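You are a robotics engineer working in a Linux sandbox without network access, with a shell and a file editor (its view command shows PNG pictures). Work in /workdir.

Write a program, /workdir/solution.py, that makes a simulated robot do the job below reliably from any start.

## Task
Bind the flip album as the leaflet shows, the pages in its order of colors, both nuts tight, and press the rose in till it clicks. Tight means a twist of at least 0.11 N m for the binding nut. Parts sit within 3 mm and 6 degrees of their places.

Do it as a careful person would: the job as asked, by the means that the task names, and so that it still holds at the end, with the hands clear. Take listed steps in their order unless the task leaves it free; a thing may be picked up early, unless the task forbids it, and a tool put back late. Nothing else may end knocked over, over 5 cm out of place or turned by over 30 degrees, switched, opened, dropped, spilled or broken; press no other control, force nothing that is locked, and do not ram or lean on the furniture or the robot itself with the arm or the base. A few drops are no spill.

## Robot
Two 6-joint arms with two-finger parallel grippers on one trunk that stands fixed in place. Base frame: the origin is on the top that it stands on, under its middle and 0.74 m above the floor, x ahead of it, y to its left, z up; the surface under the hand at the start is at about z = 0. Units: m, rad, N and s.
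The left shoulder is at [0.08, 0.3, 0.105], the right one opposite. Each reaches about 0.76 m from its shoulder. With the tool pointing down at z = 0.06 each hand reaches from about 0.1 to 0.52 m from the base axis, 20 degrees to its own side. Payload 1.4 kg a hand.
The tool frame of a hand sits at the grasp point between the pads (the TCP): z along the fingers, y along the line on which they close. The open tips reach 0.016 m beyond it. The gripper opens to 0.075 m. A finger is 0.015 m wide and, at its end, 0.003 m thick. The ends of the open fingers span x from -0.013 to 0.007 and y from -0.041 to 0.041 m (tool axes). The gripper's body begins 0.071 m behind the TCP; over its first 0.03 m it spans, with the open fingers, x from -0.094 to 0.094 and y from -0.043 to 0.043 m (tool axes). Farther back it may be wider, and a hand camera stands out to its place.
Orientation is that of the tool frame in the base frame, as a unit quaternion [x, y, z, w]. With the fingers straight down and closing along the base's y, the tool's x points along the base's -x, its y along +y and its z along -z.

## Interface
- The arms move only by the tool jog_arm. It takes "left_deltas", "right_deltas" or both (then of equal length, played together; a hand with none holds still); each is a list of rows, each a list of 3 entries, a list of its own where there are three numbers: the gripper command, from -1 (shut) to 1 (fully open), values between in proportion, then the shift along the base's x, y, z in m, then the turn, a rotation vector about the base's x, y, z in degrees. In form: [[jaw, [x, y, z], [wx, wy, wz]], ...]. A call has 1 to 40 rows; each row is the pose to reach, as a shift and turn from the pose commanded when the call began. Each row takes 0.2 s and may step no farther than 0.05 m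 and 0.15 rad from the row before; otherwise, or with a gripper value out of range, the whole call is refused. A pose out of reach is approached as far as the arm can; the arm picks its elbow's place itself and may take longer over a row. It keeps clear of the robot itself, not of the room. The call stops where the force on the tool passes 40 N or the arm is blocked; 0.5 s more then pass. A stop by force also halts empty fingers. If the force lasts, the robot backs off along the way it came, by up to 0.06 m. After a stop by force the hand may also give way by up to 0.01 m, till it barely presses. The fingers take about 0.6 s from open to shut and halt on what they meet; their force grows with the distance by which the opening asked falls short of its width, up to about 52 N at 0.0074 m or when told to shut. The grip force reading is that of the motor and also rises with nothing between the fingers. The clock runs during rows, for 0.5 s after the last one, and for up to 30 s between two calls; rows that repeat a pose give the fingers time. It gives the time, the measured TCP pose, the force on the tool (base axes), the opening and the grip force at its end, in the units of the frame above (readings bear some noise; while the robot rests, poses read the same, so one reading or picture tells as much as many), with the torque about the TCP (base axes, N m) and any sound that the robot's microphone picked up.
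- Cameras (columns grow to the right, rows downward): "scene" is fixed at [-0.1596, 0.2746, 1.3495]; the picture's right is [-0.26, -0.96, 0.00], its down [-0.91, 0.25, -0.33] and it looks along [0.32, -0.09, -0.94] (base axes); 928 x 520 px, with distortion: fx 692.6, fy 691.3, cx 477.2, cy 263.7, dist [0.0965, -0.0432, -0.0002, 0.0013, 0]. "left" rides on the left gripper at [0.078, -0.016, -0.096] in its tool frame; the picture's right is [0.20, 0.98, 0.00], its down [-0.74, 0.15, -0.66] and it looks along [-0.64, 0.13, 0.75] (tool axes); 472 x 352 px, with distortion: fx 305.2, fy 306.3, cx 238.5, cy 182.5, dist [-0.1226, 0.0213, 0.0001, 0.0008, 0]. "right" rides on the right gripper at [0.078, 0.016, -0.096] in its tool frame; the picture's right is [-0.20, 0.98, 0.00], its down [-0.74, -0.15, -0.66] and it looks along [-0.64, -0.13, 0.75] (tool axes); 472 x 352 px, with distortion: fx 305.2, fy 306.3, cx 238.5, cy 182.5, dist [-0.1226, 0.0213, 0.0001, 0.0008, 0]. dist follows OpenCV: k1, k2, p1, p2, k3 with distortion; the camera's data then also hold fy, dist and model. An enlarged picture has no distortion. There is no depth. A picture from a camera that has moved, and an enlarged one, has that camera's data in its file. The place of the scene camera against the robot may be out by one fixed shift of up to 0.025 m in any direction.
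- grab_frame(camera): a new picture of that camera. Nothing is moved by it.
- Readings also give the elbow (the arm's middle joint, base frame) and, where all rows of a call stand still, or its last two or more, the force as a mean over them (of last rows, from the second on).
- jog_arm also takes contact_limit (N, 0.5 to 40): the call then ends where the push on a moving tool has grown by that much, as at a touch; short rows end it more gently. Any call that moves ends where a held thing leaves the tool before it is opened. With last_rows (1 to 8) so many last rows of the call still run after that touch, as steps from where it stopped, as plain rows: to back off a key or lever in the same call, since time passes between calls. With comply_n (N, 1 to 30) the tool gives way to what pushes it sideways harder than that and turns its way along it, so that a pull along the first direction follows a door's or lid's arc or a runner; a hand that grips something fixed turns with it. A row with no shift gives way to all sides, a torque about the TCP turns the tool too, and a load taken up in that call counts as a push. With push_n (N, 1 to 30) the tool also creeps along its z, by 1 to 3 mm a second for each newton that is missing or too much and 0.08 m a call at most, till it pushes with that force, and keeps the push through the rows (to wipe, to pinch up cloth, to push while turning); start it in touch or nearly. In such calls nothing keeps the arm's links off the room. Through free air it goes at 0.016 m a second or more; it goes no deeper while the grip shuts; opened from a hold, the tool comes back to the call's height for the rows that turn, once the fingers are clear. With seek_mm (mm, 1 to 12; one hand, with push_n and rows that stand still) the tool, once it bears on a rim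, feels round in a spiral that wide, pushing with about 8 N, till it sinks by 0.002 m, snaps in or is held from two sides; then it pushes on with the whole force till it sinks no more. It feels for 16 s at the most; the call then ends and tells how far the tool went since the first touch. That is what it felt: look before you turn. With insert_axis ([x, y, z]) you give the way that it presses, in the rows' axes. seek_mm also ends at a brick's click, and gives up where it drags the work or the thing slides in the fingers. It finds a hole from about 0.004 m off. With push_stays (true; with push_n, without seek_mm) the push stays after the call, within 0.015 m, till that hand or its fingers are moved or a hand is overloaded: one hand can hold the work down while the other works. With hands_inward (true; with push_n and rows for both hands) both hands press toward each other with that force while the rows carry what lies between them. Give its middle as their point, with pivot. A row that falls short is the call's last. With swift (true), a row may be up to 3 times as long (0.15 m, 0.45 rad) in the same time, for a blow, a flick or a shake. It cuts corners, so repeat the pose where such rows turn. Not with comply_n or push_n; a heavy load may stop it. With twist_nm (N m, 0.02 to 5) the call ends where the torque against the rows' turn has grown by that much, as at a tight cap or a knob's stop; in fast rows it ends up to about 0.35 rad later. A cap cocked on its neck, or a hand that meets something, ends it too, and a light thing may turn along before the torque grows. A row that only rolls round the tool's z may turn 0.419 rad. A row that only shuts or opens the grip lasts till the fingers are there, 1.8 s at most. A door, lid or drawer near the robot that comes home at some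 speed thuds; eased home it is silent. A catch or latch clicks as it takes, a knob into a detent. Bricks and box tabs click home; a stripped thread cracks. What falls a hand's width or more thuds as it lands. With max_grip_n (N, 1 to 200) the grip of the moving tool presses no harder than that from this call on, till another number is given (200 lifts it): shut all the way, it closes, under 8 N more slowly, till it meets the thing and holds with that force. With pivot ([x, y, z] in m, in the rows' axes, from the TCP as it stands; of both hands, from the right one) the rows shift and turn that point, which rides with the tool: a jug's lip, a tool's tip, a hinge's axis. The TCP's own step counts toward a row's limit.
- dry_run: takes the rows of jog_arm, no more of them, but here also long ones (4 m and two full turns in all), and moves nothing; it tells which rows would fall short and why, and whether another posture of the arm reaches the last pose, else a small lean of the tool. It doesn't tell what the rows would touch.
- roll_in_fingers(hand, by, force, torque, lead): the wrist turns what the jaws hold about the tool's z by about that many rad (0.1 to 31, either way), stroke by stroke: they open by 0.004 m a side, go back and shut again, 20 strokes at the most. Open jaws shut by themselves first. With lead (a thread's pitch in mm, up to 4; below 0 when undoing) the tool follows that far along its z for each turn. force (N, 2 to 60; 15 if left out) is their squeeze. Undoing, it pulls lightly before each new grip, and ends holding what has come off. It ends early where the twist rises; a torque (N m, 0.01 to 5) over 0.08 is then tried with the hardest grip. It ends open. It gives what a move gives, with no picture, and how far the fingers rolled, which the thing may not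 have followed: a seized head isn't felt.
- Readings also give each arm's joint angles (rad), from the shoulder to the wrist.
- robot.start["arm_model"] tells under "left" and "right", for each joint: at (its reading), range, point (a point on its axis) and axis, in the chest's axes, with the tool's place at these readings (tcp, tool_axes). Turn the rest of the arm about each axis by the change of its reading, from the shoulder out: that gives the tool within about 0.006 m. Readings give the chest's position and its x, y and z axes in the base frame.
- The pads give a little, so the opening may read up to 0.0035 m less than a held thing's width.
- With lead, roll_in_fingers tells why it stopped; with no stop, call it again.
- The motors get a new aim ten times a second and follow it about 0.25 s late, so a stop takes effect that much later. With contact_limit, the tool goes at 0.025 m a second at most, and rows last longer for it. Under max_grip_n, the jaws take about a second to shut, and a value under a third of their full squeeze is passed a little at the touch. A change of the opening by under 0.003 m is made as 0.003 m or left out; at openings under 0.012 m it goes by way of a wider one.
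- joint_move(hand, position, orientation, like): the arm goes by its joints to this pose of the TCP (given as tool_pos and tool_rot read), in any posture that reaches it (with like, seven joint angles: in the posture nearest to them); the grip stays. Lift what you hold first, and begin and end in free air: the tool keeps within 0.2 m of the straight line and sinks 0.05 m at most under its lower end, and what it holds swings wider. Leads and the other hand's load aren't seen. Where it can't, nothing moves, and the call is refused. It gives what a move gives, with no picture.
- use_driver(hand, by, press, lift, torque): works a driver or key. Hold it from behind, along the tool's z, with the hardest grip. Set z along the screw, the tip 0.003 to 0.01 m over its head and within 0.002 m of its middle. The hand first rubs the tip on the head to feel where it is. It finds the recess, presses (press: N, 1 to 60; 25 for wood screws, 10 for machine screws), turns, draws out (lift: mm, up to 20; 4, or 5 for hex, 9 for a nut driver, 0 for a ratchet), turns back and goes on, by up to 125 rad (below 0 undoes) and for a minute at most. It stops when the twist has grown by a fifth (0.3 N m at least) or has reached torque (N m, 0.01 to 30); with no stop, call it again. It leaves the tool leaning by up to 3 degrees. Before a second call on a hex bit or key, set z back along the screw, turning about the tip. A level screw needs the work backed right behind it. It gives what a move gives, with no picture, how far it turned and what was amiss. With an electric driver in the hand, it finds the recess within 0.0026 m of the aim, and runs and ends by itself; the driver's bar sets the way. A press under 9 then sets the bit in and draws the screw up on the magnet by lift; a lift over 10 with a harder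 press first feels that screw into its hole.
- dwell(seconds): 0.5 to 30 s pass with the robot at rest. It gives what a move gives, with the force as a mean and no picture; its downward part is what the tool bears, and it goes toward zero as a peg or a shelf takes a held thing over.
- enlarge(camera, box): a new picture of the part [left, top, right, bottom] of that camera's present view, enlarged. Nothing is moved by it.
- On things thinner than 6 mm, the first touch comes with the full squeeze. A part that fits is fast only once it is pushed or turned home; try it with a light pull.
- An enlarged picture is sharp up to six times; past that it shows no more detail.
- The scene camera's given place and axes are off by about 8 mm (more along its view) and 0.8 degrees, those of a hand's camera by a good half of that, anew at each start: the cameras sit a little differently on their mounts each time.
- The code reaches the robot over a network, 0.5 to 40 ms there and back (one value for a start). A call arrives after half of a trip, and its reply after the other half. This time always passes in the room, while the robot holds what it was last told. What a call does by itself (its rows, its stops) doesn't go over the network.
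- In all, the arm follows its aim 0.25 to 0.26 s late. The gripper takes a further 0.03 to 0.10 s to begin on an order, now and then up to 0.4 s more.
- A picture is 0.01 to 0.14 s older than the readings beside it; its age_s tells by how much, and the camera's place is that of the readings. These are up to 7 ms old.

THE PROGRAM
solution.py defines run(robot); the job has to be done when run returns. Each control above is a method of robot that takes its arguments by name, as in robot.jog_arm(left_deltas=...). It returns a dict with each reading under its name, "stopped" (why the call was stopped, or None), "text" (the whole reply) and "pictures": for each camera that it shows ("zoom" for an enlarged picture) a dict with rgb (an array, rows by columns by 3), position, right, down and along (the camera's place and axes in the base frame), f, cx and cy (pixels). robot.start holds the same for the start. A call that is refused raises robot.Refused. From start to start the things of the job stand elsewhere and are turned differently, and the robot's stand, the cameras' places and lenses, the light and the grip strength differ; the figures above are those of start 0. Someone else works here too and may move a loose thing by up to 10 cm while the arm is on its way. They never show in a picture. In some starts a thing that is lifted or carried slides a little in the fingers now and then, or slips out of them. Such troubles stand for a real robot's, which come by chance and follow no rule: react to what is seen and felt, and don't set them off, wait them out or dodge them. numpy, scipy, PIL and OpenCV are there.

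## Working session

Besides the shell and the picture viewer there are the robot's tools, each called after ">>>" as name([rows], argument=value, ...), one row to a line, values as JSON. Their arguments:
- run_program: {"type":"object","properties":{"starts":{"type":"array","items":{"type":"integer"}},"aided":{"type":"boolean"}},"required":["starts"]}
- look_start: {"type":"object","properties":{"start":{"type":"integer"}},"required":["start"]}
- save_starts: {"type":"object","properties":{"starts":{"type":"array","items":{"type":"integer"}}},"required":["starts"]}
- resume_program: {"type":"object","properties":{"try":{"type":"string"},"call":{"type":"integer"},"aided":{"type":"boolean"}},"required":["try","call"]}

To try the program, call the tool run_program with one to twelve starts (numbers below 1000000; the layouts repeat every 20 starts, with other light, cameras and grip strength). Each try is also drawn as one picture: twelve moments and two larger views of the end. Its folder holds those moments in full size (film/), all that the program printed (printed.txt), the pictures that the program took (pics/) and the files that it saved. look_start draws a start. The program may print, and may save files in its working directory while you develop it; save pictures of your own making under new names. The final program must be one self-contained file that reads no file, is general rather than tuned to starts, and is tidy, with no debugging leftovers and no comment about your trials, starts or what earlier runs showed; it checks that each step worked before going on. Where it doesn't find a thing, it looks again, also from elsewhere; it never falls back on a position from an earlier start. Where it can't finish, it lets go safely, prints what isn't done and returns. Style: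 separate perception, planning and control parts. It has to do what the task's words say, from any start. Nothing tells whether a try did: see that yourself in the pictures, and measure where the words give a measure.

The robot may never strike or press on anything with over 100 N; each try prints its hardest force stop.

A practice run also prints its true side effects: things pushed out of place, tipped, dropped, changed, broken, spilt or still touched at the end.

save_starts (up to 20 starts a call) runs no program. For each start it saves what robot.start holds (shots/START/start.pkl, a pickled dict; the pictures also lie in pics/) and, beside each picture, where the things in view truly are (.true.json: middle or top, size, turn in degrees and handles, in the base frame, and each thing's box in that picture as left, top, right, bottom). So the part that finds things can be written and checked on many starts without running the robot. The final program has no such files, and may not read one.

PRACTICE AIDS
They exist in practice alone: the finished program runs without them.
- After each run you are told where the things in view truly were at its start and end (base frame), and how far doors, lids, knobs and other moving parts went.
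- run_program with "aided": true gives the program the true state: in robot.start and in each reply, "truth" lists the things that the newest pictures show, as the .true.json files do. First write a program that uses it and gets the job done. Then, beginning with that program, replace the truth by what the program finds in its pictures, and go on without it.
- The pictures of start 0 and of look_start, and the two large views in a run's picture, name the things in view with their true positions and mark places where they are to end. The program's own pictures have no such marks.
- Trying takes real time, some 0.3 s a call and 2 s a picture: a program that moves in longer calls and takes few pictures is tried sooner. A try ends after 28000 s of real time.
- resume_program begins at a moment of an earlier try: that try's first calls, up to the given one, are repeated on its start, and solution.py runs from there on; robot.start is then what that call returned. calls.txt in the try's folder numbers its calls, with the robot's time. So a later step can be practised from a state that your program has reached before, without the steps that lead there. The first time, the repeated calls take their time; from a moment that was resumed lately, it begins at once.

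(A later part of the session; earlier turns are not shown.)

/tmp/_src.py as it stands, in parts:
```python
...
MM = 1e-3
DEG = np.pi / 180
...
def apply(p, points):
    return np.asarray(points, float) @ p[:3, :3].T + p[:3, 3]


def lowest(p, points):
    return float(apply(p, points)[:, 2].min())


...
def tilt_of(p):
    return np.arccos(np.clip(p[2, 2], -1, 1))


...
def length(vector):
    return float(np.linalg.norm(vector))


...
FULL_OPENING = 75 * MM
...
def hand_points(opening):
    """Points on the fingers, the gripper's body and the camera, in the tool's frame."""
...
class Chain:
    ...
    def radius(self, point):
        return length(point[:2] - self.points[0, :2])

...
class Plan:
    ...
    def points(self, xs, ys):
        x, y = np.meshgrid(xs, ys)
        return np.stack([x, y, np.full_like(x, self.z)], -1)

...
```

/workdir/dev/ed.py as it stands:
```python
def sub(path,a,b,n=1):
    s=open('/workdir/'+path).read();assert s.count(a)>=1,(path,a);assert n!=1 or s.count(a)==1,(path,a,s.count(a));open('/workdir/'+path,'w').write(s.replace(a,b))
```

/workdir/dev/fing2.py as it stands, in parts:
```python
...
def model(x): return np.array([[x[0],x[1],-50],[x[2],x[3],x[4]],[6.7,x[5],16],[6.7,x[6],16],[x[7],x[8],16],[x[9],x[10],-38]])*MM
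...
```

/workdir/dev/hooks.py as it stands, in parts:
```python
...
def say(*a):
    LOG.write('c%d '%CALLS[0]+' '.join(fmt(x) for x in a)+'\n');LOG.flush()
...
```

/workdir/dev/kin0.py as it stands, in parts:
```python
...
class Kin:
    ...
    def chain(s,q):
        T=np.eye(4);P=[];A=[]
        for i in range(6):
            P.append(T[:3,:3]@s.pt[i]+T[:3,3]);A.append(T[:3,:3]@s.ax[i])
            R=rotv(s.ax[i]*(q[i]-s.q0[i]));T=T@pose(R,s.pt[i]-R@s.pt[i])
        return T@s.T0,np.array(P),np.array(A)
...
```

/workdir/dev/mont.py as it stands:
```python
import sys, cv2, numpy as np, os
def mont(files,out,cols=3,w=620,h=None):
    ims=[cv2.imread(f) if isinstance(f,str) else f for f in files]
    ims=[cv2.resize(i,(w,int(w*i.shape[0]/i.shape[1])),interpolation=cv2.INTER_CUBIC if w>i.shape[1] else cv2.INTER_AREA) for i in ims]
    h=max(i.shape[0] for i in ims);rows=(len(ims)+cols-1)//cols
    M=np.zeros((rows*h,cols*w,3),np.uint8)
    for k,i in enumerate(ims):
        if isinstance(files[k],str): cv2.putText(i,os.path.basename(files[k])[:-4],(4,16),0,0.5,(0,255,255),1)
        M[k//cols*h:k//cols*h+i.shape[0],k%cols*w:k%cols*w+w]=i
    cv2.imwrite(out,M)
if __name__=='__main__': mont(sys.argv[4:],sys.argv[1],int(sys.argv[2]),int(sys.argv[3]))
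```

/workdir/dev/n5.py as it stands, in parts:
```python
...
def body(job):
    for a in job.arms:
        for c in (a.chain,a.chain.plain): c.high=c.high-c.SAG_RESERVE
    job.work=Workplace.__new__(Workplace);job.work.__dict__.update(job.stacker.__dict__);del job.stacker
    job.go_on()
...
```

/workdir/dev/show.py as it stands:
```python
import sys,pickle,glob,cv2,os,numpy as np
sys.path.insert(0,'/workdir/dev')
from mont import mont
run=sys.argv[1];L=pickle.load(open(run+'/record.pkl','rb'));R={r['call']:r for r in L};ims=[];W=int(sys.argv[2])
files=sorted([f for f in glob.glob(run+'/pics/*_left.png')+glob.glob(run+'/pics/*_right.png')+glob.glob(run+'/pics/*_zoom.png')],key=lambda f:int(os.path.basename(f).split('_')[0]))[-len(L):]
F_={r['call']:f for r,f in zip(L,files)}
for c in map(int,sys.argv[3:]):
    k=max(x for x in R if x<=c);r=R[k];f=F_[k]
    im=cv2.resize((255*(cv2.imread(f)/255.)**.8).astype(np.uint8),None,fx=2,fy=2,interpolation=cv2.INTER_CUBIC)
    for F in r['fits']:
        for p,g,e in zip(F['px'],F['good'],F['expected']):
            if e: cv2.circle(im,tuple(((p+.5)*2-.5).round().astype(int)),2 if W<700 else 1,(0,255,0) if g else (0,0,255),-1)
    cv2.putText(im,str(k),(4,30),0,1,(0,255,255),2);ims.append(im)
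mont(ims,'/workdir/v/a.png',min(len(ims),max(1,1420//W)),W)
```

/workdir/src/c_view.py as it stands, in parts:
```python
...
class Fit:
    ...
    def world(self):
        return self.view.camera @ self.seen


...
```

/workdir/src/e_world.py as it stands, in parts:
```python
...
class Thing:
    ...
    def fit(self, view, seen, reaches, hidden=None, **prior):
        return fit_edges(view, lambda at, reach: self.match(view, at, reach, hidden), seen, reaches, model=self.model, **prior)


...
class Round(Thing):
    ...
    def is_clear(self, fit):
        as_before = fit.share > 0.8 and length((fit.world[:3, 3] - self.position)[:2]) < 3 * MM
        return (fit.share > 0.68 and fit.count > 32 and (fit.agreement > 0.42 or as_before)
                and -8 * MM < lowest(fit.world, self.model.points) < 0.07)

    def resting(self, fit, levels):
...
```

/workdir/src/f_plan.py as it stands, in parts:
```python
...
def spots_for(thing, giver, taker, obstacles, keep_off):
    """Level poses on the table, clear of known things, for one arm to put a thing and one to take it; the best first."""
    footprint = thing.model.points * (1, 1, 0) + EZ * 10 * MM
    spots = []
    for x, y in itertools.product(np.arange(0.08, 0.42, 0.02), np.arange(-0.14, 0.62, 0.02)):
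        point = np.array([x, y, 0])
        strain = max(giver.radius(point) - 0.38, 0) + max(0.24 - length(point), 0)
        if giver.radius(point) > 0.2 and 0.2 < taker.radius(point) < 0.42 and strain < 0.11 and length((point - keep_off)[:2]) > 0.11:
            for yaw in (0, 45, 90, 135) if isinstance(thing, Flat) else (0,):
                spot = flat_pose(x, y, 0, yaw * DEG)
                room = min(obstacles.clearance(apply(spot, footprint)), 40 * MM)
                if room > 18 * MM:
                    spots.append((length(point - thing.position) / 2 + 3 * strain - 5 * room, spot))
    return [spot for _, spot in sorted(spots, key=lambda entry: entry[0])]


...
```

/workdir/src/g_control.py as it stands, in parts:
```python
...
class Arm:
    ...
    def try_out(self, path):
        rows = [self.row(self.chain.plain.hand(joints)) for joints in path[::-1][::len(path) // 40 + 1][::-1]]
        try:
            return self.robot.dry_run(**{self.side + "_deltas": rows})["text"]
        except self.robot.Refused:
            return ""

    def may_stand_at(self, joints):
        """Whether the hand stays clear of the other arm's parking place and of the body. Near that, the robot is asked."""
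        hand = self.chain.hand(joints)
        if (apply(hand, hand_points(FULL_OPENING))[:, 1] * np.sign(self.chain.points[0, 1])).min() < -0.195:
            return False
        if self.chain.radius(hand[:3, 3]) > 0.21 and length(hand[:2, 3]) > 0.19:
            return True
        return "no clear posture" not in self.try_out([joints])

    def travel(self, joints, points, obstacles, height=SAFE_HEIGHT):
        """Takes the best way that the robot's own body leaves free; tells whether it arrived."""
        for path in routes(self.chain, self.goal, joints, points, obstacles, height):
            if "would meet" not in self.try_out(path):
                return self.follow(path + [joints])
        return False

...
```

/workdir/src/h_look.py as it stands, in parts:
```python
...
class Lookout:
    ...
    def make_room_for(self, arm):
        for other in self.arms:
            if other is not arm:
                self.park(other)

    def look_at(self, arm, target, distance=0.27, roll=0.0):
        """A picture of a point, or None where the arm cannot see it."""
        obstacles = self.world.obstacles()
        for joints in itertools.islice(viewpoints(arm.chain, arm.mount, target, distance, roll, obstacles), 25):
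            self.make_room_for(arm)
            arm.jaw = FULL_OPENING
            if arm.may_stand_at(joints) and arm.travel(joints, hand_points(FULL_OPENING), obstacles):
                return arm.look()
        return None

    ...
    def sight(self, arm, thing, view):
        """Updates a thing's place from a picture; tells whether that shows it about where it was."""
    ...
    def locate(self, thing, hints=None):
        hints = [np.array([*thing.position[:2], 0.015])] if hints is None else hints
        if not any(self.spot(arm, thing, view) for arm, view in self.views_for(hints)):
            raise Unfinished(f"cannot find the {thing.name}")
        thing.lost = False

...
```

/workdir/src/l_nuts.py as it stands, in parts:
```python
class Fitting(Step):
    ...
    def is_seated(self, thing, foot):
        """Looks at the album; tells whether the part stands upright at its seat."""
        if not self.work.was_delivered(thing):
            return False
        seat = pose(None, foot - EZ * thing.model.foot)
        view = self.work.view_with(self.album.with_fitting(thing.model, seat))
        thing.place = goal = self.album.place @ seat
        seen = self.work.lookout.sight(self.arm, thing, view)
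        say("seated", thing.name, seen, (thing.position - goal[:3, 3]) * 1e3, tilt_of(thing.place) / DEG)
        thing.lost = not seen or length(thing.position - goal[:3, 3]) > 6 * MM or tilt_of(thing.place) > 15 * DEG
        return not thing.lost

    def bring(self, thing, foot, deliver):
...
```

```bash
cd /workdir && cat runs/035_start12/log.txt | cut -c1-190 | head -120
```

```text
c718 == checkpoint nut
c731 close nut 0.9152 53 0.8268 [0.1887 -0.1841 0.0178] 0.884 4.681
c737 grip nut 0 0.0215 11.5 (1.4 -0.5 0.5 | 0.1 0.2 0.1)
c739 held 0.8462 36 (-0.0 -0.1 0.5 | 0.4 0.5 -0.0)
c739    moved (0.4 -0.2 0.0 | 0.4 0.5 -0.0)
c741 rearrange nut right [0.14 -0.1 0.0131] 0 0
c745 held 0.8077 33 (-0.8 0.2 1.1 | 0.0 -0.3 0.0)
c745    moved (0.0 0.0 0.0 | 0.0 -0.3 0.0)
c757 close nut 0.9853 48 0.8049 [0.1404 -0.1004 0.0118] 0.3457 -1.266
c758    dry left hand would fall short: row 1 (row 1: the arm would meet the other arm; short by 0.161 m and 0.436 rad; no clear posture reaches the last pose from here)
c759    dry left hand would fall short: row 1 (row 1: the arm would meet the other arm; short by 0.169 m and 0.559 rad; no clear posture reaches the last pose from here)
c760    dry left hand would fall short: row 1 (row 1: the arm would meet the other arm; short by 0.135 m and 0.175 rad; no clear posture reaches the last pose from here)
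c761    dry left hand would fall short: row 1 (row 1: the arm would meet the other arm; short by 0.195 m and 0.977 rad; no clear posture reaches the last pose from here)
c762    dry left hand would fall short: row 1 (row 1: the arm would meet the other arm; short by 0.129 m and 0.087 rad; no clear posture reaches the last pose from here)
c763    dry left hand would fall short: row 1 (row 1: the arm would meet the other arm; short by 0.125 m and 0.017 rad; no clear posture reaches the last pose from here)
c764    dry left hand would fall short: row 1 (row 1: the arm would meet the other arm; short by 0.202 m and 1.1 rad; no clear posture reaches the last pose from here)
c765    dry left hand would fall short: row 1 (row 1: the arm would meet the other arm; short by 0.122 m and 0.07 rad; no clear posture reaches the last pose from here)
c766    dry left hand would fall short: row 1 (row 1: the arm would meet the other arm; short by 0.208 m and 1.257 rad; no clear posture reaches the last pose from here)
c767    dry left hand would fall short: row 1 (row 1: the arm would meet the other arm; short by 0.122 m and 0.122 rad; no clear posture reaches the last pose from here)
c768    dry left hand would fall short: row 1 (row 1: joint 6 at its end (1 is at the shoulder); short by 0.257 m and 1.641 rad; no clear posture reaches the last pose from here)
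c769    dry left hand would fall short: row 1 (row 1: joint 6 at its end (1 is at the shoulder); short by 0.242 m and 1.414 rad; no clear posture reaches the last pose from here; it does wit
c770    dry left hand would fall short: row 1 (row 1: the arm would meet the other arm; short by 0.167 m and 0.454 rad; no clear posture reaches the last pose from here)
c771    dry left hand would fall short: row 1 (row 1: the arm would meet the other arm; short by 0.17 m and 0.576 rad; no clear posture reaches the last pose from here)
c772    dry left hand would fall short: row 1 (row 1: the arm would meet the other arm; short by 0.161 m and 0.367 rad; no clear posture reaches the last pose from here)
c773    dry left hand would fall short: row 1 (row 1: the arm would meet the other arm; short by 0.177 m and 0.681 rad; no clear posture reaches the last pose from here)
c774    dry left hand would fall short: row 1 (row 1: the arm would meet the other arm; short by 0.151 m and 0.175 rad; no clear posture reaches the last pose from here)
c775    dry left hand would fall short: row 1 (row 1: the arm would meet the other arm; short by 0.183 m and 0.803 rad; no clear posture reaches the last pose from here)
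c776    dry left hand would fall short: row 1 (row 1: the arm would meet the other arm; short by 0.189 m and 0.942 rad; no clear posture reaches the last pose from here)
c777    dry left hand would fall short: row 1 (row 1: the arm would meet the other arm; short by 0.113 m and 0.087 rad; no clear posture reaches the last pose from here)
c778    dry left hand would fall short: row 1 (row 1: the arm would meet the other arm; short by 0.144 m and 0.105 rad; no clear posture reaches the last pose from here)
c779    dry left hand would fall short: row 1 (row 1: the arm would meet the other arm; short by 0.106 m and 0.035 rad; no clear posture reaches the last pose from here)
c780    dry left hand would fall short: row 1 (row 1: the arm would meet the other arm; short by 0.141 m and 0.035 rad; no clear posture reaches the last pose from here)
c781    dry left hand would fall short: row 1 (row 1: the arm would meet the other arm; short by 0.21 m and 1.134 rad; no clear posture reaches the last pose from here)
c782    dry left hand would fall short: row 1 (row 1: the arm would meet the other arm; short by 0.194 m and 1.047 rad; no clear posture reaches the last pose from here)
c783    dry left hand would fall short: row 1 (row 1: the arm would meet the other arm; short by 0.103 m and 0.052 rad; no clear posture reaches the last pose from here)
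c784    dry left hand would fall short: row 1 (row 1: the arm would meet the other arm; short by 0.139 m and 0.07 rad; no clear posture reaches the last pose from here)
c785    dry left hand would fall short: row 1 (row 1: the arm would meet the other arm; short by 0.218 m and 1.309 rad; no clear posture reaches the last pose from here)
c786    dry left hand would fall short: row 1 (row 1: the arm would meet the other arm; short by 0.198 m and 1.187 rad; no clear posture reaches the last pose from here)
c787    dry left hand would fall short: row 1 (row 1: the arm would meet the other arm; short by 0.103 m and 0.105 rad; no clear posture reaches the last pose from here)
c788    dry left hand would fall short: row 1 (row 1: the arm would meet the other arm; short by 0.138 m and 0.14 rad; no clear posture reaches the last pose from here)
c789    dry left hand would fall short: row 1 (row 1: joint 6 at its end (1 is at the shoulder); short by 0.256 m and 1.641 rad; no clear posture reaches the last pose from here)
c790    dry left hand would fall short: row 1 (row 1: joint 6 at its end (1 is at the shoulder); short by 0.257 m and 1.623 rad; no clear posture reaches the last pose from here)
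c791    dry left hand would fall short: row 1 (row 1: the arm would meet the other arm; short by 0.106 m and 0.175 rad; no clear posture reaches the last pose from here; it does with the too
c792    dry left hand would fall short: row 1 (row 1: joint 6 at its end (1 is at the shoulder); short by 0.242 m and 1.396 rad; no clear posture reaches the last pose from here; it does wit
c793    dry left hand would fall short: row 1 (row 1: the arm would meet the other arm; short by 0.17 m and 0.489 rad; no clear posture reaches the last pose from here)
c794    dry left hand would fall short: row 1 (row 1: the arm would meet the other arm; short by 0.161 m and 0.436 rad; no clear posture reaches the last pose from here)
c795    dry left hand would fall short: row 1 (row 1: the arm would meet the other arm; short by 0.169 m and 0.559 rad; no clear posture reaches the last pose from here)
c796    dry left hand would fall short: row 1 (row 1: the arm would meet the other arm; short by 0.172 m and 0.593 rad; no clear posture reaches the last pose from here)
c797    dry left hand would fall short: row 1 (row 1: the arm would meet the other arm; short by 0.167 m and 0.384 rad; no clear posture reaches the last pose from here)
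c798    dry left hand would fall short: row 1 (row 1: the arm would meet the other arm; short by 0.174 m and 0.681 rad; no clear posture reaches the last pose from here)
c799    dry left hand would fall short: row 1 (row 1: the arm would meet the other arm; short by 0.135 m and 0.175 rad; no clear posture reaches the last pose from here)
c800    dry left hand would fall short: row 1 (row 1: the arm would meet the other arm; short by 0.178 m and 0.785 rad; no clear posture reaches the last pose from here)
c801    dry left hand would fall short: row 1 (row 1: the arm would meet the other arm; short by 0.195 m and 0.977 rad; no clear posture reaches the last pose from here)
c802    dry left hand would fall short: row 1 (row 1: the arm would meet the other arm; short by 0.129 m and 0.087 rad; no clear posture reaches the last pose from here)
c803    dry left hand would fall short: row 1 (row 1: the arm would meet the other arm; short by 0.181 m and 0.908 rad; no clear posture reaches the last pose from here)
c804    dry left hand would fall short: row 1 (row 1: the arm would meet the other arm; short by 0.104 m and 0.07 rad; no clear posture reaches the last pose from here)
c805    dry left hand would fall short: row 1 (row 1: the arm would meet the other arm; short by 0.125 m and 0.017 rad; no clear posture reaches the last pose from here)
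c806    dry left hand would fall short: row 1 (row 1: the arm would meet the other arm; short by 0.094 m and 0.035 rad; no clear posture reaches the last pose from here)
c807    dry left hand would fall short: row 1 (row 1: the arm would meet the other arm; short by 0.159 m and 0.052 rad; no clear posture reaches the last pose from here)
c808    dry left hand would fall short: row 1 (row 1: the arm would meet the other arm; short by 0.217 m and 1.169 rad; no clear posture reaches the last pose from here)
c809    dry left hand would fall short: row 1 (row 1: the arm would meet the other arm; short by 0.184 m and 1.012 rad; no clear posture reaches the last pose from here)
c810    dry left hand would fall short: row 1 (row 1: the arm would meet the other arm; short by 0.202 m and 1.1 rad; no clear posture reaches the last pose from here)
c811    dry left hand would fall short: row 1 (row 1: the arm would meet the other arm; short by 0.122 m and 0.07 rad; no clear posture reaches the last pose from here)
c812    dry left hand would fall short: row 1 (row 1: the arm would meet the other arm; short by 0.084 m and 0.052 rad; no clear posture reaches the last pose from here; it does with the too
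c813    dry left hand would fall short: row 1 (row 1: the arm would meet the other arm; short by 0.156 m and 0.087 rad; no clear posture reaches the last pose from here)
c814    dry left hand would fall short: row 1 (row 1: the arm would meet the other arm; short by 0.226 m and 1.344 rad; no clear posture reaches the last pose from here)
c815    dry left hand would fall short: row 1 (row 1: the arm would meet the other arm; short by 0.187 m and 1.134 rad; no clear posture reaches the last pose from here)
c816    dry left hand would fall short: row 1 (row 1: the arm would meet the other arm; short by 0.208 m and 1.257 rad; no clear posture reaches the last pose from here)
c817    dry left hand would fall short: row 1 (row 1: the arm would meet the other arm; short by 0.122 m and 0.122 rad; no clear posture reaches the last pose from here)
c818    dry left hand would fall short: row 1 (row 1: the arm would meet the other arm; short by 0.083 m and 0.087 rad; no clear posture reaches the last pose from here; it does with the too
c819    dry left hand would fall short: row 1 (row 1: the arm would meet the other arm; short by 0.154 m and 0.157 rad; no clear posture reaches the last pose from here)
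c820    dry left hand would fall short: row 1 (row 1: joint 6 at its end (1 is at the shoulder); short by 0.257 m and 1.623 rad; no clear posture reaches the last pose from here)
c821    dry left hand would fall short: row 1 (row 1: joint 6 at its end (1 is at the shoulder); short by 0.257 m and 1.641 rad; no clear posture reaches the last pose from here)
c822    dry left hand would fall short: row 1 (row 1: the arm would meet the other arm; short by 0.089 m and 0.14 rad; no clear posture reaches the last pose from here; it does with the tool
c823    dry left hand would fall short: row 1 (row 1: joint 6 at its end (1 is at the shoulder); short by 0.24 m and 1.396 rad; no clear posture reaches the last pose from here; it does with
c824    dry left hand would fall short: row 1 (row 1: joint 6 at its end (1 is at the shoulder); short by 0.242 m and 1.414 rad; no clear posture reaches the last pose from here; it does wit
c825    dry left hand would fall short: row 1 (row 1: the arm would meet the other arm; short by 0.173 m and 0.489 rad; no clear posture reaches the last pose from here)
c826    dry left hand would fall short: row 1 (row 1: the arm would meet the other arm; short by 0.167 m and 0.454 rad; no clear posture reaches the last pose from here)
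c827    dry left hand would fall short: row 1 (row 1: the arm would meet the other arm; short by 0.17 m and 0.576 rad; no clear posture reaches the last pose from here)
c828    dry left hand would fall short: row 1 (row 1: the arm would meet the other arm; short by 0.161 m and 0.367 rad; no clear posture reaches the last pose from here)
c829    dry left hand would fall short: row 1 (row 1: the arm would meet the other arm; short by 0.17 m and 0.593 rad; no clear posture reaches the last pose from here)
c830    dry left hand would fall short: row 1 (row 1: the arm would meet the other arm; short by 0.172 m and 0.384 rad; no clear posture reaches the last pose from here)
c831    dry left hand would fall short: row 1 (row 1: the arm would meet the other arm; short by 0.177 m and 0.681 rad; no clear posture reaches the last pose from here)
c832    dry left hand would fall short: row 1 (row 1: the arm would meet the other arm; short by 0.171 m and 0.681 rad; no clear posture reaches the last pose from here)
c833    dry left hand would fall short: row 1 (row 1: the arm would meet the other arm; short by 0.151 m and 0.175 rad; no clear posture reaches the last pose from here)
c834    dry left hand would fall short: row 1 (row 1: the arm would meet the other arm; short by 0.171 m and 0.75 rad; no clear posture reaches the last pose from here)
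c835    dry left hand would fall short: row 1 (row 1: the arm would meet the other arm; short by 0.183 m and 0.803 rad; no clear posture reaches the last pose from here)
c836    dry left hand would fall short: row 1 (row 1: the arm would meet the other arm; short by 0.189 m and 0.942 rad; no clear posture reaches the last pose from here)
c837    dry left hand would fall short: row 1 (row 1: the arm would meet the other arm; short by 0.113 m and 0.087 rad; no clear posture reaches the last pose from here)
c838    dry left hand would fall short: row 1 (row 1: the arm would meet the other arm; short by 0.144 m and 0.105 rad; no clear posture reaches the last pose from here)
c839    dry left hand would fall short: row 1 (row 1: the arm would meet the other arm; short by 0.172 m and 0.855 rad; no clear posture reaches the last pose from here)
c840    dry left hand would fall short: row 1 (row 1: the arm would meet the other arm; short by 0.096 m and 0.07 rad; no clear posture reaches the last pose from here)
c841    dry left hand would fall short: row 1 (row 1: the arm would meet the other arm; short by 0.081 m and 0.052 rad; no clear posture reaches the last pose from here)
c842    dry left hand would fall short: row 1 (row 1: the arm would meet the other arm; short by 0.106 m and 0.035 rad; no clear posture reaches the last pose from here)
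c843    dry left hand would fall short: row 1 (row 1: the arm would meet the other arm; short by 0.141 m and 0.035 rad; no clear posture reaches the last pose from here)
c844    dry left hand would fall short: row 1 (row 1: the arm would meet the other arm; short by 0.171 m and 0.087 rad; no clear posture reaches the last pose from here)
c845    dry left hand would fall short: row 1 (row 1: the arm would meet the other arm; short by 0.172 m and 0.96 rad; no clear posture reaches the last pose from here)
c846    dry left hand would fall short: row 1 (row 1: the arm would meet the other arm; short by 0.21 m and 1.134 rad; no clear posture reaches the last pose from here)
c847    dry left hand would fall short: row 1 (row 1: the arm would meet the other arm; short by 0.194 m and 1.047 rad; no clear posture reaches the last pose from here)
c848    dry left hand would fall short: row 1 (row 1: the arm would meet the other arm; short by 0.103 m and 0.052 rad; no clear posture reaches the last pose from here)
c849    dry left hand would fall short: row 1 (row 1: the arm would meet the other arm; short by 0.139 m and 0.07 rad; no clear posture reaches the last pose from here)
c850    dry left hand would fall short: row 1 (row 1: the arm would meet the other arm; short by 0.071 m and 0.052 rad; no clear posture reaches the last pose from here; it does with the too
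c851    dry left hand would fall short: row 1 (row 1: the arm would meet the other arm; short by 0.17 m and 0.122 rad; no clear posture reaches the last pose from here)
c852    dry left hand would fall short: row 1 (row 1: the arm would meet the other arm; short by 0.234 m and 1.396 rad; no clear posture reaches the last pose from here)
c853    dry left hand would fall short: row 1 (row 1: the arm would meet the other arm; short by 0.173 m and 1.047 rad; no clear posture reaches the last pose from here)
c854    dry left hand would fall short: row 1 (row 1: the arm would meet the other arm; short by 0.218 m and 1.309 rad; no clear posture reaches the last pose from here)
c855    dry left hand would fall short: row 1 (row 1: the arm would meet the other arm; short by 0.198 m and 1.187 rad; no clear posture reaches the last pose from here)
c856    dry left hand would fall short: row 1 (row 1: the arm would meet the other arm; short by 0.063 m and 0.07 rad; no clear posture reaches the last pose from here; it does with the tool
c857    dry left hand would fall short: row 1 (row 1: the arm would meet the other arm; short by 0.103 m and 0.105 rad; no clear posture reaches the last pose from here)
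c858    dry left hand would fall short: row 1 (row 1: the arm would meet the other arm; short by 0.138 m and 0.14 rad; no clear posture reaches the last pose from here)
c859    dry left hand would fall short: row 1 (row 1: the arm would meet the other arm; short by 0.168 m and 0.175 rad; no clear posture reaches the last pose from here)
c860    dry left hand would fall short: row 1 (row 1: joint 6 at its end (1 is at the shoulder); short by 0.257 m and 1.623 rad; no clear posture reaches the last pose from here)
c861    dry left hand would fall short: row 1 (row 1: joint 6 at its end (1 is at the shoulder); short by 0.256 m and 1.641 rad; no clear posture reaches the last pose from here)
c862    dry left hand would fall short: row 1 (row 1: joint 6 at its end (1 is at the shoulder); short by 0.257 m and 1.623 rad; no clear posture reaches the last pose from here)
c863    dry left hand would fall short: row 1 (row 1: the arm would meet the other arm; short by 0.106 m and 0.175 rad; no clear posture reaches the last pose from here; it does with the too
c864    dry left hand would fall short: row 1 (row 1: the arm would meet the other arm; short by 0.069 m and 0.122 rad; no clear posture reaches the last pose from here; it does with the too
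c865    dry left hand would fall short: row 1 (row 1: joint 6 at its end (1 is at the shoulder); short by 0.242 m and 1.396 rad; no clear posture reaches the last pose from here; it does wit
c866    dry left hand would fall short: row 1 (row 1: the arm would meet the other arm; short by 0.17 m and 0.489 rad; no clear posture reaches the last pose from here)
c867    dry left hand would fall short: row 1 (row 1: the arm would meet the other arm; short by 0.17 m and 0.489 rad; no clear posture reaches the last pose from here)
c868    dry left hand would fall short: row 1 (row 1: the arm would meet the other arm; short by 0.166 m and 0.576 rad; no clear posture reaches the last pose from here)
```

```bash
cd /workdir && cat > dev/lg.sh <<'E'
#!/bin/bash
# lg.sh RUN [from] [to] [width] : log without dry runs
grep -v ' dry \|^ ' /workdir/runs/$1*/log.txt | awk -v a=${2:-0} -v b=${3:-999999} '{c=substr($1,2)+0; if(c>=a&&c<=b)print}' | cut -c1-${4:-170}
E
chmod +x dev/lg.sh; dev/lg.sh 035 760 | head -70
```

```text
c995 close nut 0.9844 41 0.8569 [0.1396 -0.1017 0.0107] 1.172 -2.468
c1000 close nut 0.9754 50 0.7494 [0.1416 -0.1027 0.013] 0.2827 -0.07725
c1004 grip nut 0 0.0207 15.4 (-1.3 1.2 -0.6 | 0.2 -0.1 -0.0)
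c1006 held 0.9489 36 (-0.3 0.4 0.1 | -0.1 0.4 0.0)
c1006    moved (-0.3 0.4 -0.0 | -0.1 0.4 0.0)
c1011 held 0.8466 32 (-0.0 0.0 -0.0 | -0.1 0.2 0.0)
c1011    moved (-0.0 0.0 -0.0 | -0.1 0.2 0.0)
c1011 posts 0.9281 120 (0.0 0.1 -0.0 | -0.0 -0.0 -0.0)
c1017    hover [0.8 -0.3 8.9]
c1019    in [0.4085 -0.1905 0.3064] [1.3 0.2 2.3]
c1025 sight back 0.8249 198 (2.5 -0.1 -0.9 | 0.0 -0.1 0.0) 5.1 0.132
c1026 close nut 0.6331 41 0.6012 [0.3025 0.1896 0.0653] 0.4985 52.23
c1026 seated nut False [0 0 0] 0
c1030 close nut 0.599 28 0.6964 [0.31 0.1914 0.0589] 7.453 45.02
c1034 close nut 0.4939 27 0.6791 [0.3077 0.1986 0.0564] 6.734 42.54
c1038 close nut 0.6667 45 0.6379 [0.3031 0.1913 0.066] 1.279 52.82
c1045 close nut 0.7124 34 0.7198 [0.3062 0.1904 0.0626] 4.806 49.02
c1049 close nut 0.83 40 0.6555 [0.304 0.1912 0.0652] 1 52.02
c1053 close nut 0.8214 44 0.6602 [0.3042 0.193 0.0654] 0.5924 52.26
c1062 grip nut 18.8 0.0211 16.2 (0.1 -0.4 1.7 | 0.3 0.1 -0.3)
c1064 held 0.6204 26 (0.7 0.6 -0.2 | -0.5 -2.1 0.0)
c1064 held 0.6369 25 (1.0 0.9 -0.3 | 2.5 -5.5 -0.0)
c1064    moved (0.8 0.8 0.0 | 2.5 -5.5 -0.0)
c1069 held 0.7351 29 (1.0 0.2 -2.2 | 0.4 -0.2 0.0)
c1069    moved (-0.2 0.0 -0.1 | 0.4 -0.2 0.0)
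c1069 posts 0.05762 16 (-0.9 0.3 0.0 | 0.0 0.0 -0.2)
c1069 SETBACK nut 0.0211 [0.3047 0.1873 0.0907]
c1075 held 0.7702 30 (1.1 0.1 -2.0 | -0.3 -0.4 0.0)
c1075    moved (-0.0 -0.0 -0.0 | -0.3 -0.4 0.0)
c1085 sight back 0.4122 71 (1.4 8.7 0.2 | -4.8 0.3 3.7) 6.232 4.8
c1086 close nut 0.658 40 0.5963 [0.3023 0.1902 0.0667] 0.8619 53.58
c1086 seated nut False [0 0 0] 0
c1090 close nut 0.5931 31 0.752 [0.3103 0.191 0.058] 6.045 44.21
c1094 close nut 0.6395 41 0.6485 [0.3037 0.1939 0.0633] 1.298 50.1
c1098 close nut 0.5939 36 0.7252 [0.3034 0.1887 0.0624] 2.944 49.02
c1105 close nut 0.7222 40 0.7187 [0.3052 0.1905 0.0625] 3.174 49.1
c1109 close nut 0.8913 42 0.6371 [0.3033 0.1913 0.0654] 0.9746 52.25
c1117 grip nut 32 0.0211 15.8 (1.8 -0.0 -0.0 | 0.1 -0.2 0.2)
c1119 held 0.6111 26 (0.5 0.6 -0.3 | -0.1 -1.8 0.0)
c1119 held 0.5926 25 (1.1 0.7 -0.5 | 0.8 -6.5 0.0)
c1119    moved (0.3 0.6 0.0 | -0.1 -1.8 0.0)
c1124 held 0.7259 31 (2.6 0.5 -3.6 | 1.1 -3.2 0.0)
c1124    moved (0.1 0.0 0.0 | 1.1 -3.2 0.0)
c1124 posts 0.04536 16 (0.2 0.6 0.0 | -0.0 0.0 -0.2)
c1124 SETBACK nut 0.0211 [0.3054 0.1885 0.0927]
c1130 held 0.8 33 (1.9 0.2 -3.3 | -1.0 -0.4 0.0)
c1130    moved (-0.0 -0.1 -0.0 | -1.0 -0.4 0.0)
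c1140 sight back 0.1278 25 (-8.3 6.8 1.4 | -2.4 2.1 0.5) 7.37 3.179
c1140 spotted back [0.2805 0.1478 0.0065] [1.9 -1.3 -88.4]
c1141 close nut 0.6667 38 0.6632 [0.2983 0.1918 0.0662] 0.8512 53.07
c1141 seated nut False [0 0 0] 2.05
c1145 close nut 0.4471 24 0.734 [0.3049 0.1928 0.0596] 6.24 45.79
c1149 close nut 0.5852 33 0.7212 [0.3025 0.1989 0.0588] 3.631 45.35
c1153 close nut 0.6222 34 0.707 [0.3013 0.1865 0.058] 5.754 44.28
c1160 close nut 0.5914 40 0.6854 [0.3009 0.1926 0.0639] 3.151 50.51
c1169 close nut 0.4403 25 0.5532 [0.3482 0.1802 0.0285] 10.76 14.22
c1173 close nut 0.4074 22 0.7748 [0.3112 0.194 0.0538] 7.307 39.88
c1177 close nut 0.6471 23 0.7763 [0.302 0.1965 0.0612] 7.947 47.2
c1201 close nut 0.8637 55 0.3367 [0.7 0.3 0] 10.79 10.07
c1238 close nut 0.4627 26 0.7515 [0.3193 0.1942 0.0483] 8.464 34.27
c1288 Traceback (most recent call last):
```

```bash
cd /workdir && python3 dev/show.py runs/035_start12 470 1011 1025 1026 1049 1064 1069
```

```text
(no output)
```

View /workdir/v/a.png

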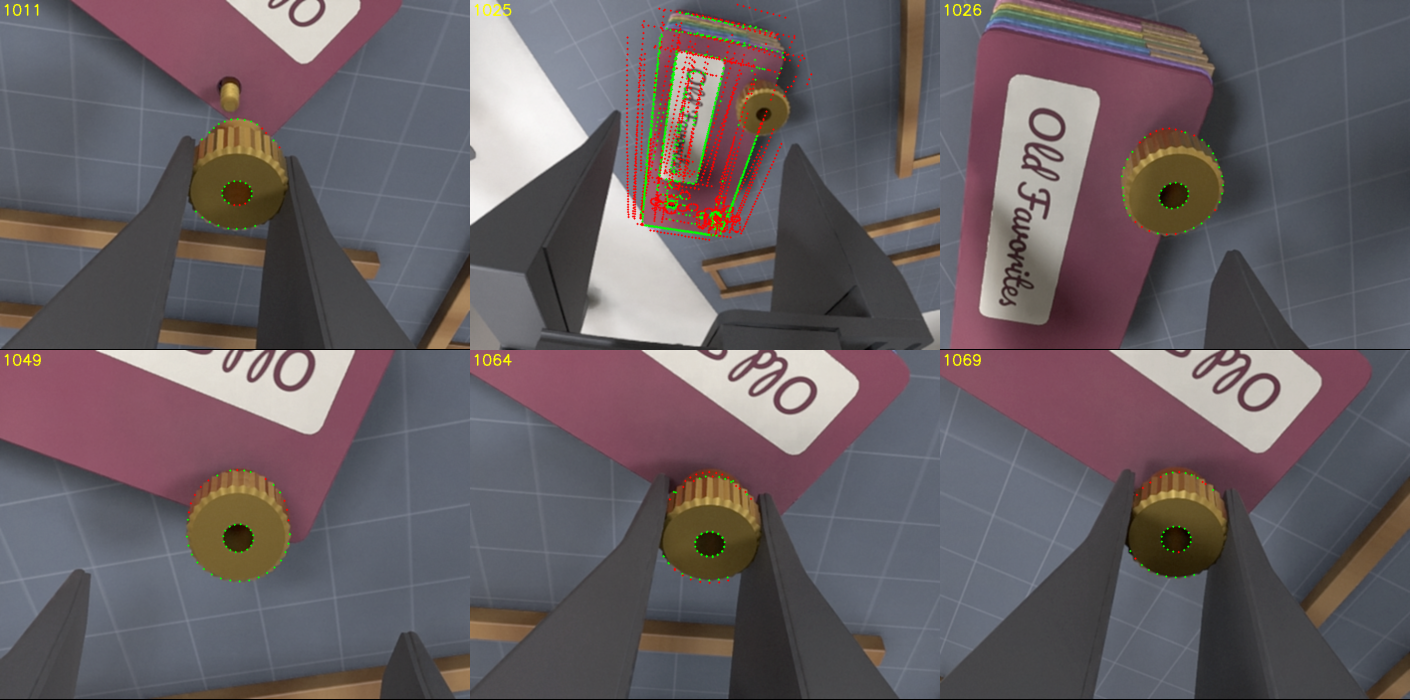

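```bash
cd /workdir && python3 - <<'E'
import sys;sys.path.insert(0,'dev')
from ed import sub
sub('src/e_world.py','''        as_before = fit.share > 0.8 and length((fit.world[:3, 3] - self.position)[:2]) < 3 * MM
        return (fit.share > 0.68 and fit.count > 32 and (fit.agreement > 0.42 or as_before)
                and -8 * MM < lowest(fit.world, self.model.points) < 0.07)
''','''        as_expected = length((fit.world[:3, 3] - self.position)[:2]) < 4 * MM and fit.share + fit.agreement > 1.05
        return ((as_expected or (fit.share > 0.68 and fit.agreement > 0.42)) and fit.count > 30
                and -8 * MM < lowest(fit.world, self.model.points) < 0.07)
''')
sub('src/l_nuts.py','''        seen = self.work.lookout.sight(self.arm, thing, view)
        say("seated", thing.name, seen, (thing.position - goal[:3, 3]) * 1e3, tilt_of(thing.place) / DEG)
        thing.lost = not seen or length(thing.position - goal[:3, 3]) > 6 * MM or tilt_of(thing.place) > 15 * DEG
        return not thing.lost
''','''        if not self.work.lookout.sight(self.arm, thing, view):
            self.work.lookout.locate(thing)
        say("seated", thing.name, (thing.position - goal[:3, 3]) * 1e3, tilt_of(thing.place) / DEG)
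        return length((thing.position - goal[:3, 3])[:2]) < 7 * MM and tilt_of(thing.place) < 15 * DEG
''')
s=open('src/g_control.py').read()
a=s.index('    def may_stand_at');b=s.index('    def travel')
open('src/g_control.py','w').write(s[:a]+s[b:])
sub('src/h_look.py','''    def look_at(self''','''    def may_stand_at(self, arm, joints):
        """Whether a hand stays clear of the other arm's parking place and of the body. Near that, the robot is asked."""
        hand = arm.chain.hand(joints)
        if (apply(hand, hand_points(FULL_OPENING))[:, 1] * np.sign(arm.chain.points[0, 1])).min() < -0.195:
            return False
        if arm.chain.radius(hand[:3, 3]) > 0.21 and length(hand[:2, 3]) > 0.19:
            return True
        self.make_room_for(arm)
        return "no clear posture" not in arm.try_out([joints])

    def look_at(self''')
sub('src/h_look.py','if arm.may_stand_at(joints) and','if self.may_stand_at(arm, joints) and')
sub('src/i_handle.py','arm.may_stand_at(joints)','self.lookout.may_stand_at(arm, joints)')
sub('src/f_plan.py','''        strain = max(giver.radius(point) - 0.38, 0) + max(0.24 - length(point), 0)
        if giver.radius(point) > 0.2 and 0.2 < taker.radius(point) < 0.42 and strain < 0.11 and''','''        strain = max(giver.radius(point) - 0.38, 0) + max(taker.radius(point) - 0.35, 0) + max(0.24 - length(point), 0)
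        if giver.radius(point) > 0.2 and 0.2 < taker.radius(point) < 0.42 and strain < 0.12 and''')
E
dev/build.sh dev/n5.py
```

```text
2362 solution.py
```

>>> resume_program(try="024_start12", call=718, aided=true)

```text
start 12: the program ran to its end; ended at 1745 s after 626 calls; force stops 0; side effects: none; picture: runs/036_start12/film.png
truly, at the start (base frame, m): back cover middle [0.278, 0.164, 0.033], turned -72.0 degrees; spacer strip middle [0.443, 0.248, 0.017], turned -1.0 degrees; album page middle [0.342, -0.025, 0.019], turned -91.0 degrees; spacer strip middle [0.442, 0.205, 0.017], turned -1.0 degrees; album page middle [0.264, 0.347, 0.019], turned -91.0 degrees; spacer strip middle [0.441, 0.162, 0.017], turned -1.0 degrees; album page middle [0.428, -0.027, 0.019], turned -91.0 degrees; spacer strip middle [0.44, 0.119, 0.017], turned -1.0 degrees; album page middle [0.436, 0.343, 0.019], turned -91.0 degrees; spacer strip middle [0.439, 0.076, 0.017], turned -1.0 degrees; album page middle [0.256, -0.023, 0.017], turned -91.0 degrees; front cover middle [0.35, 0.349, 0.017], turned -91.0 degrees; binding nut middle [0.313, -0.169, 0.015], turned -33.0 degrees; binding nut middle [0.207, -0.183, 0.015], turned -75.0 degrees; paper rose middle [0.336, 0.432, 0.016], turned -133.0 degrees; page rest middle [0.35, 0.349, 0.011], turned -91.0 degrees
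truly, at the end (base frame, m): back cover middle [0.344, 0.16, 0.033], turned 23.0 degrees; spacer strip middle [0.337, 0.178, 0.012], turned 23.0 degrees; album page middle [0.348, 0.162, 0.017], turned 23.0 degrees; spacer strip middle [0.336, 0.178, 0.019], turned 23.0 degrees; album page middle [0.348, 0.162, 0.024], turned 23.0 degrees; spacer strip middle [0.336, 0.178, 0.026], turned 23.0 degrees; album page middle [0.348, 0.162, 0.031], turned 23.0 degrees; spacer strip middle [0.336, 0.178, 0.033], turned 23.0 degrees; album page middle [0.348, 0.162, 0.038], turned 23.0 degrees; spacer strip middle [0.336, 0.178, 0.04], turned 23.0 degrees; album page middle [0.347, 0.161, 0.043], turned 23.0 degrees; front cover middle [0.344, 0.16, 0.047], turned 23.0 degrees; binding nut middle [0.313, -0.169, 0.015], turned -33.0 degrees; binding nut middle [0.295, 0.16, 0.058], turned -64.0 degrees; spacer rest middle [0.46, 0.167, 0.011], turned -100.0 degrees; page rest middle [0.35, 0.349, 0.011], turned -91.0 degrees
 in fasten
    self.screw_down(hole)
    ~~~~~~~~~~~~~~~^^^^^^
  File "solution.py", line 2241, in screw_down
    raise Unfinished("a nut does not get tight")
sol.Unfinished: a nut does not get tight
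```

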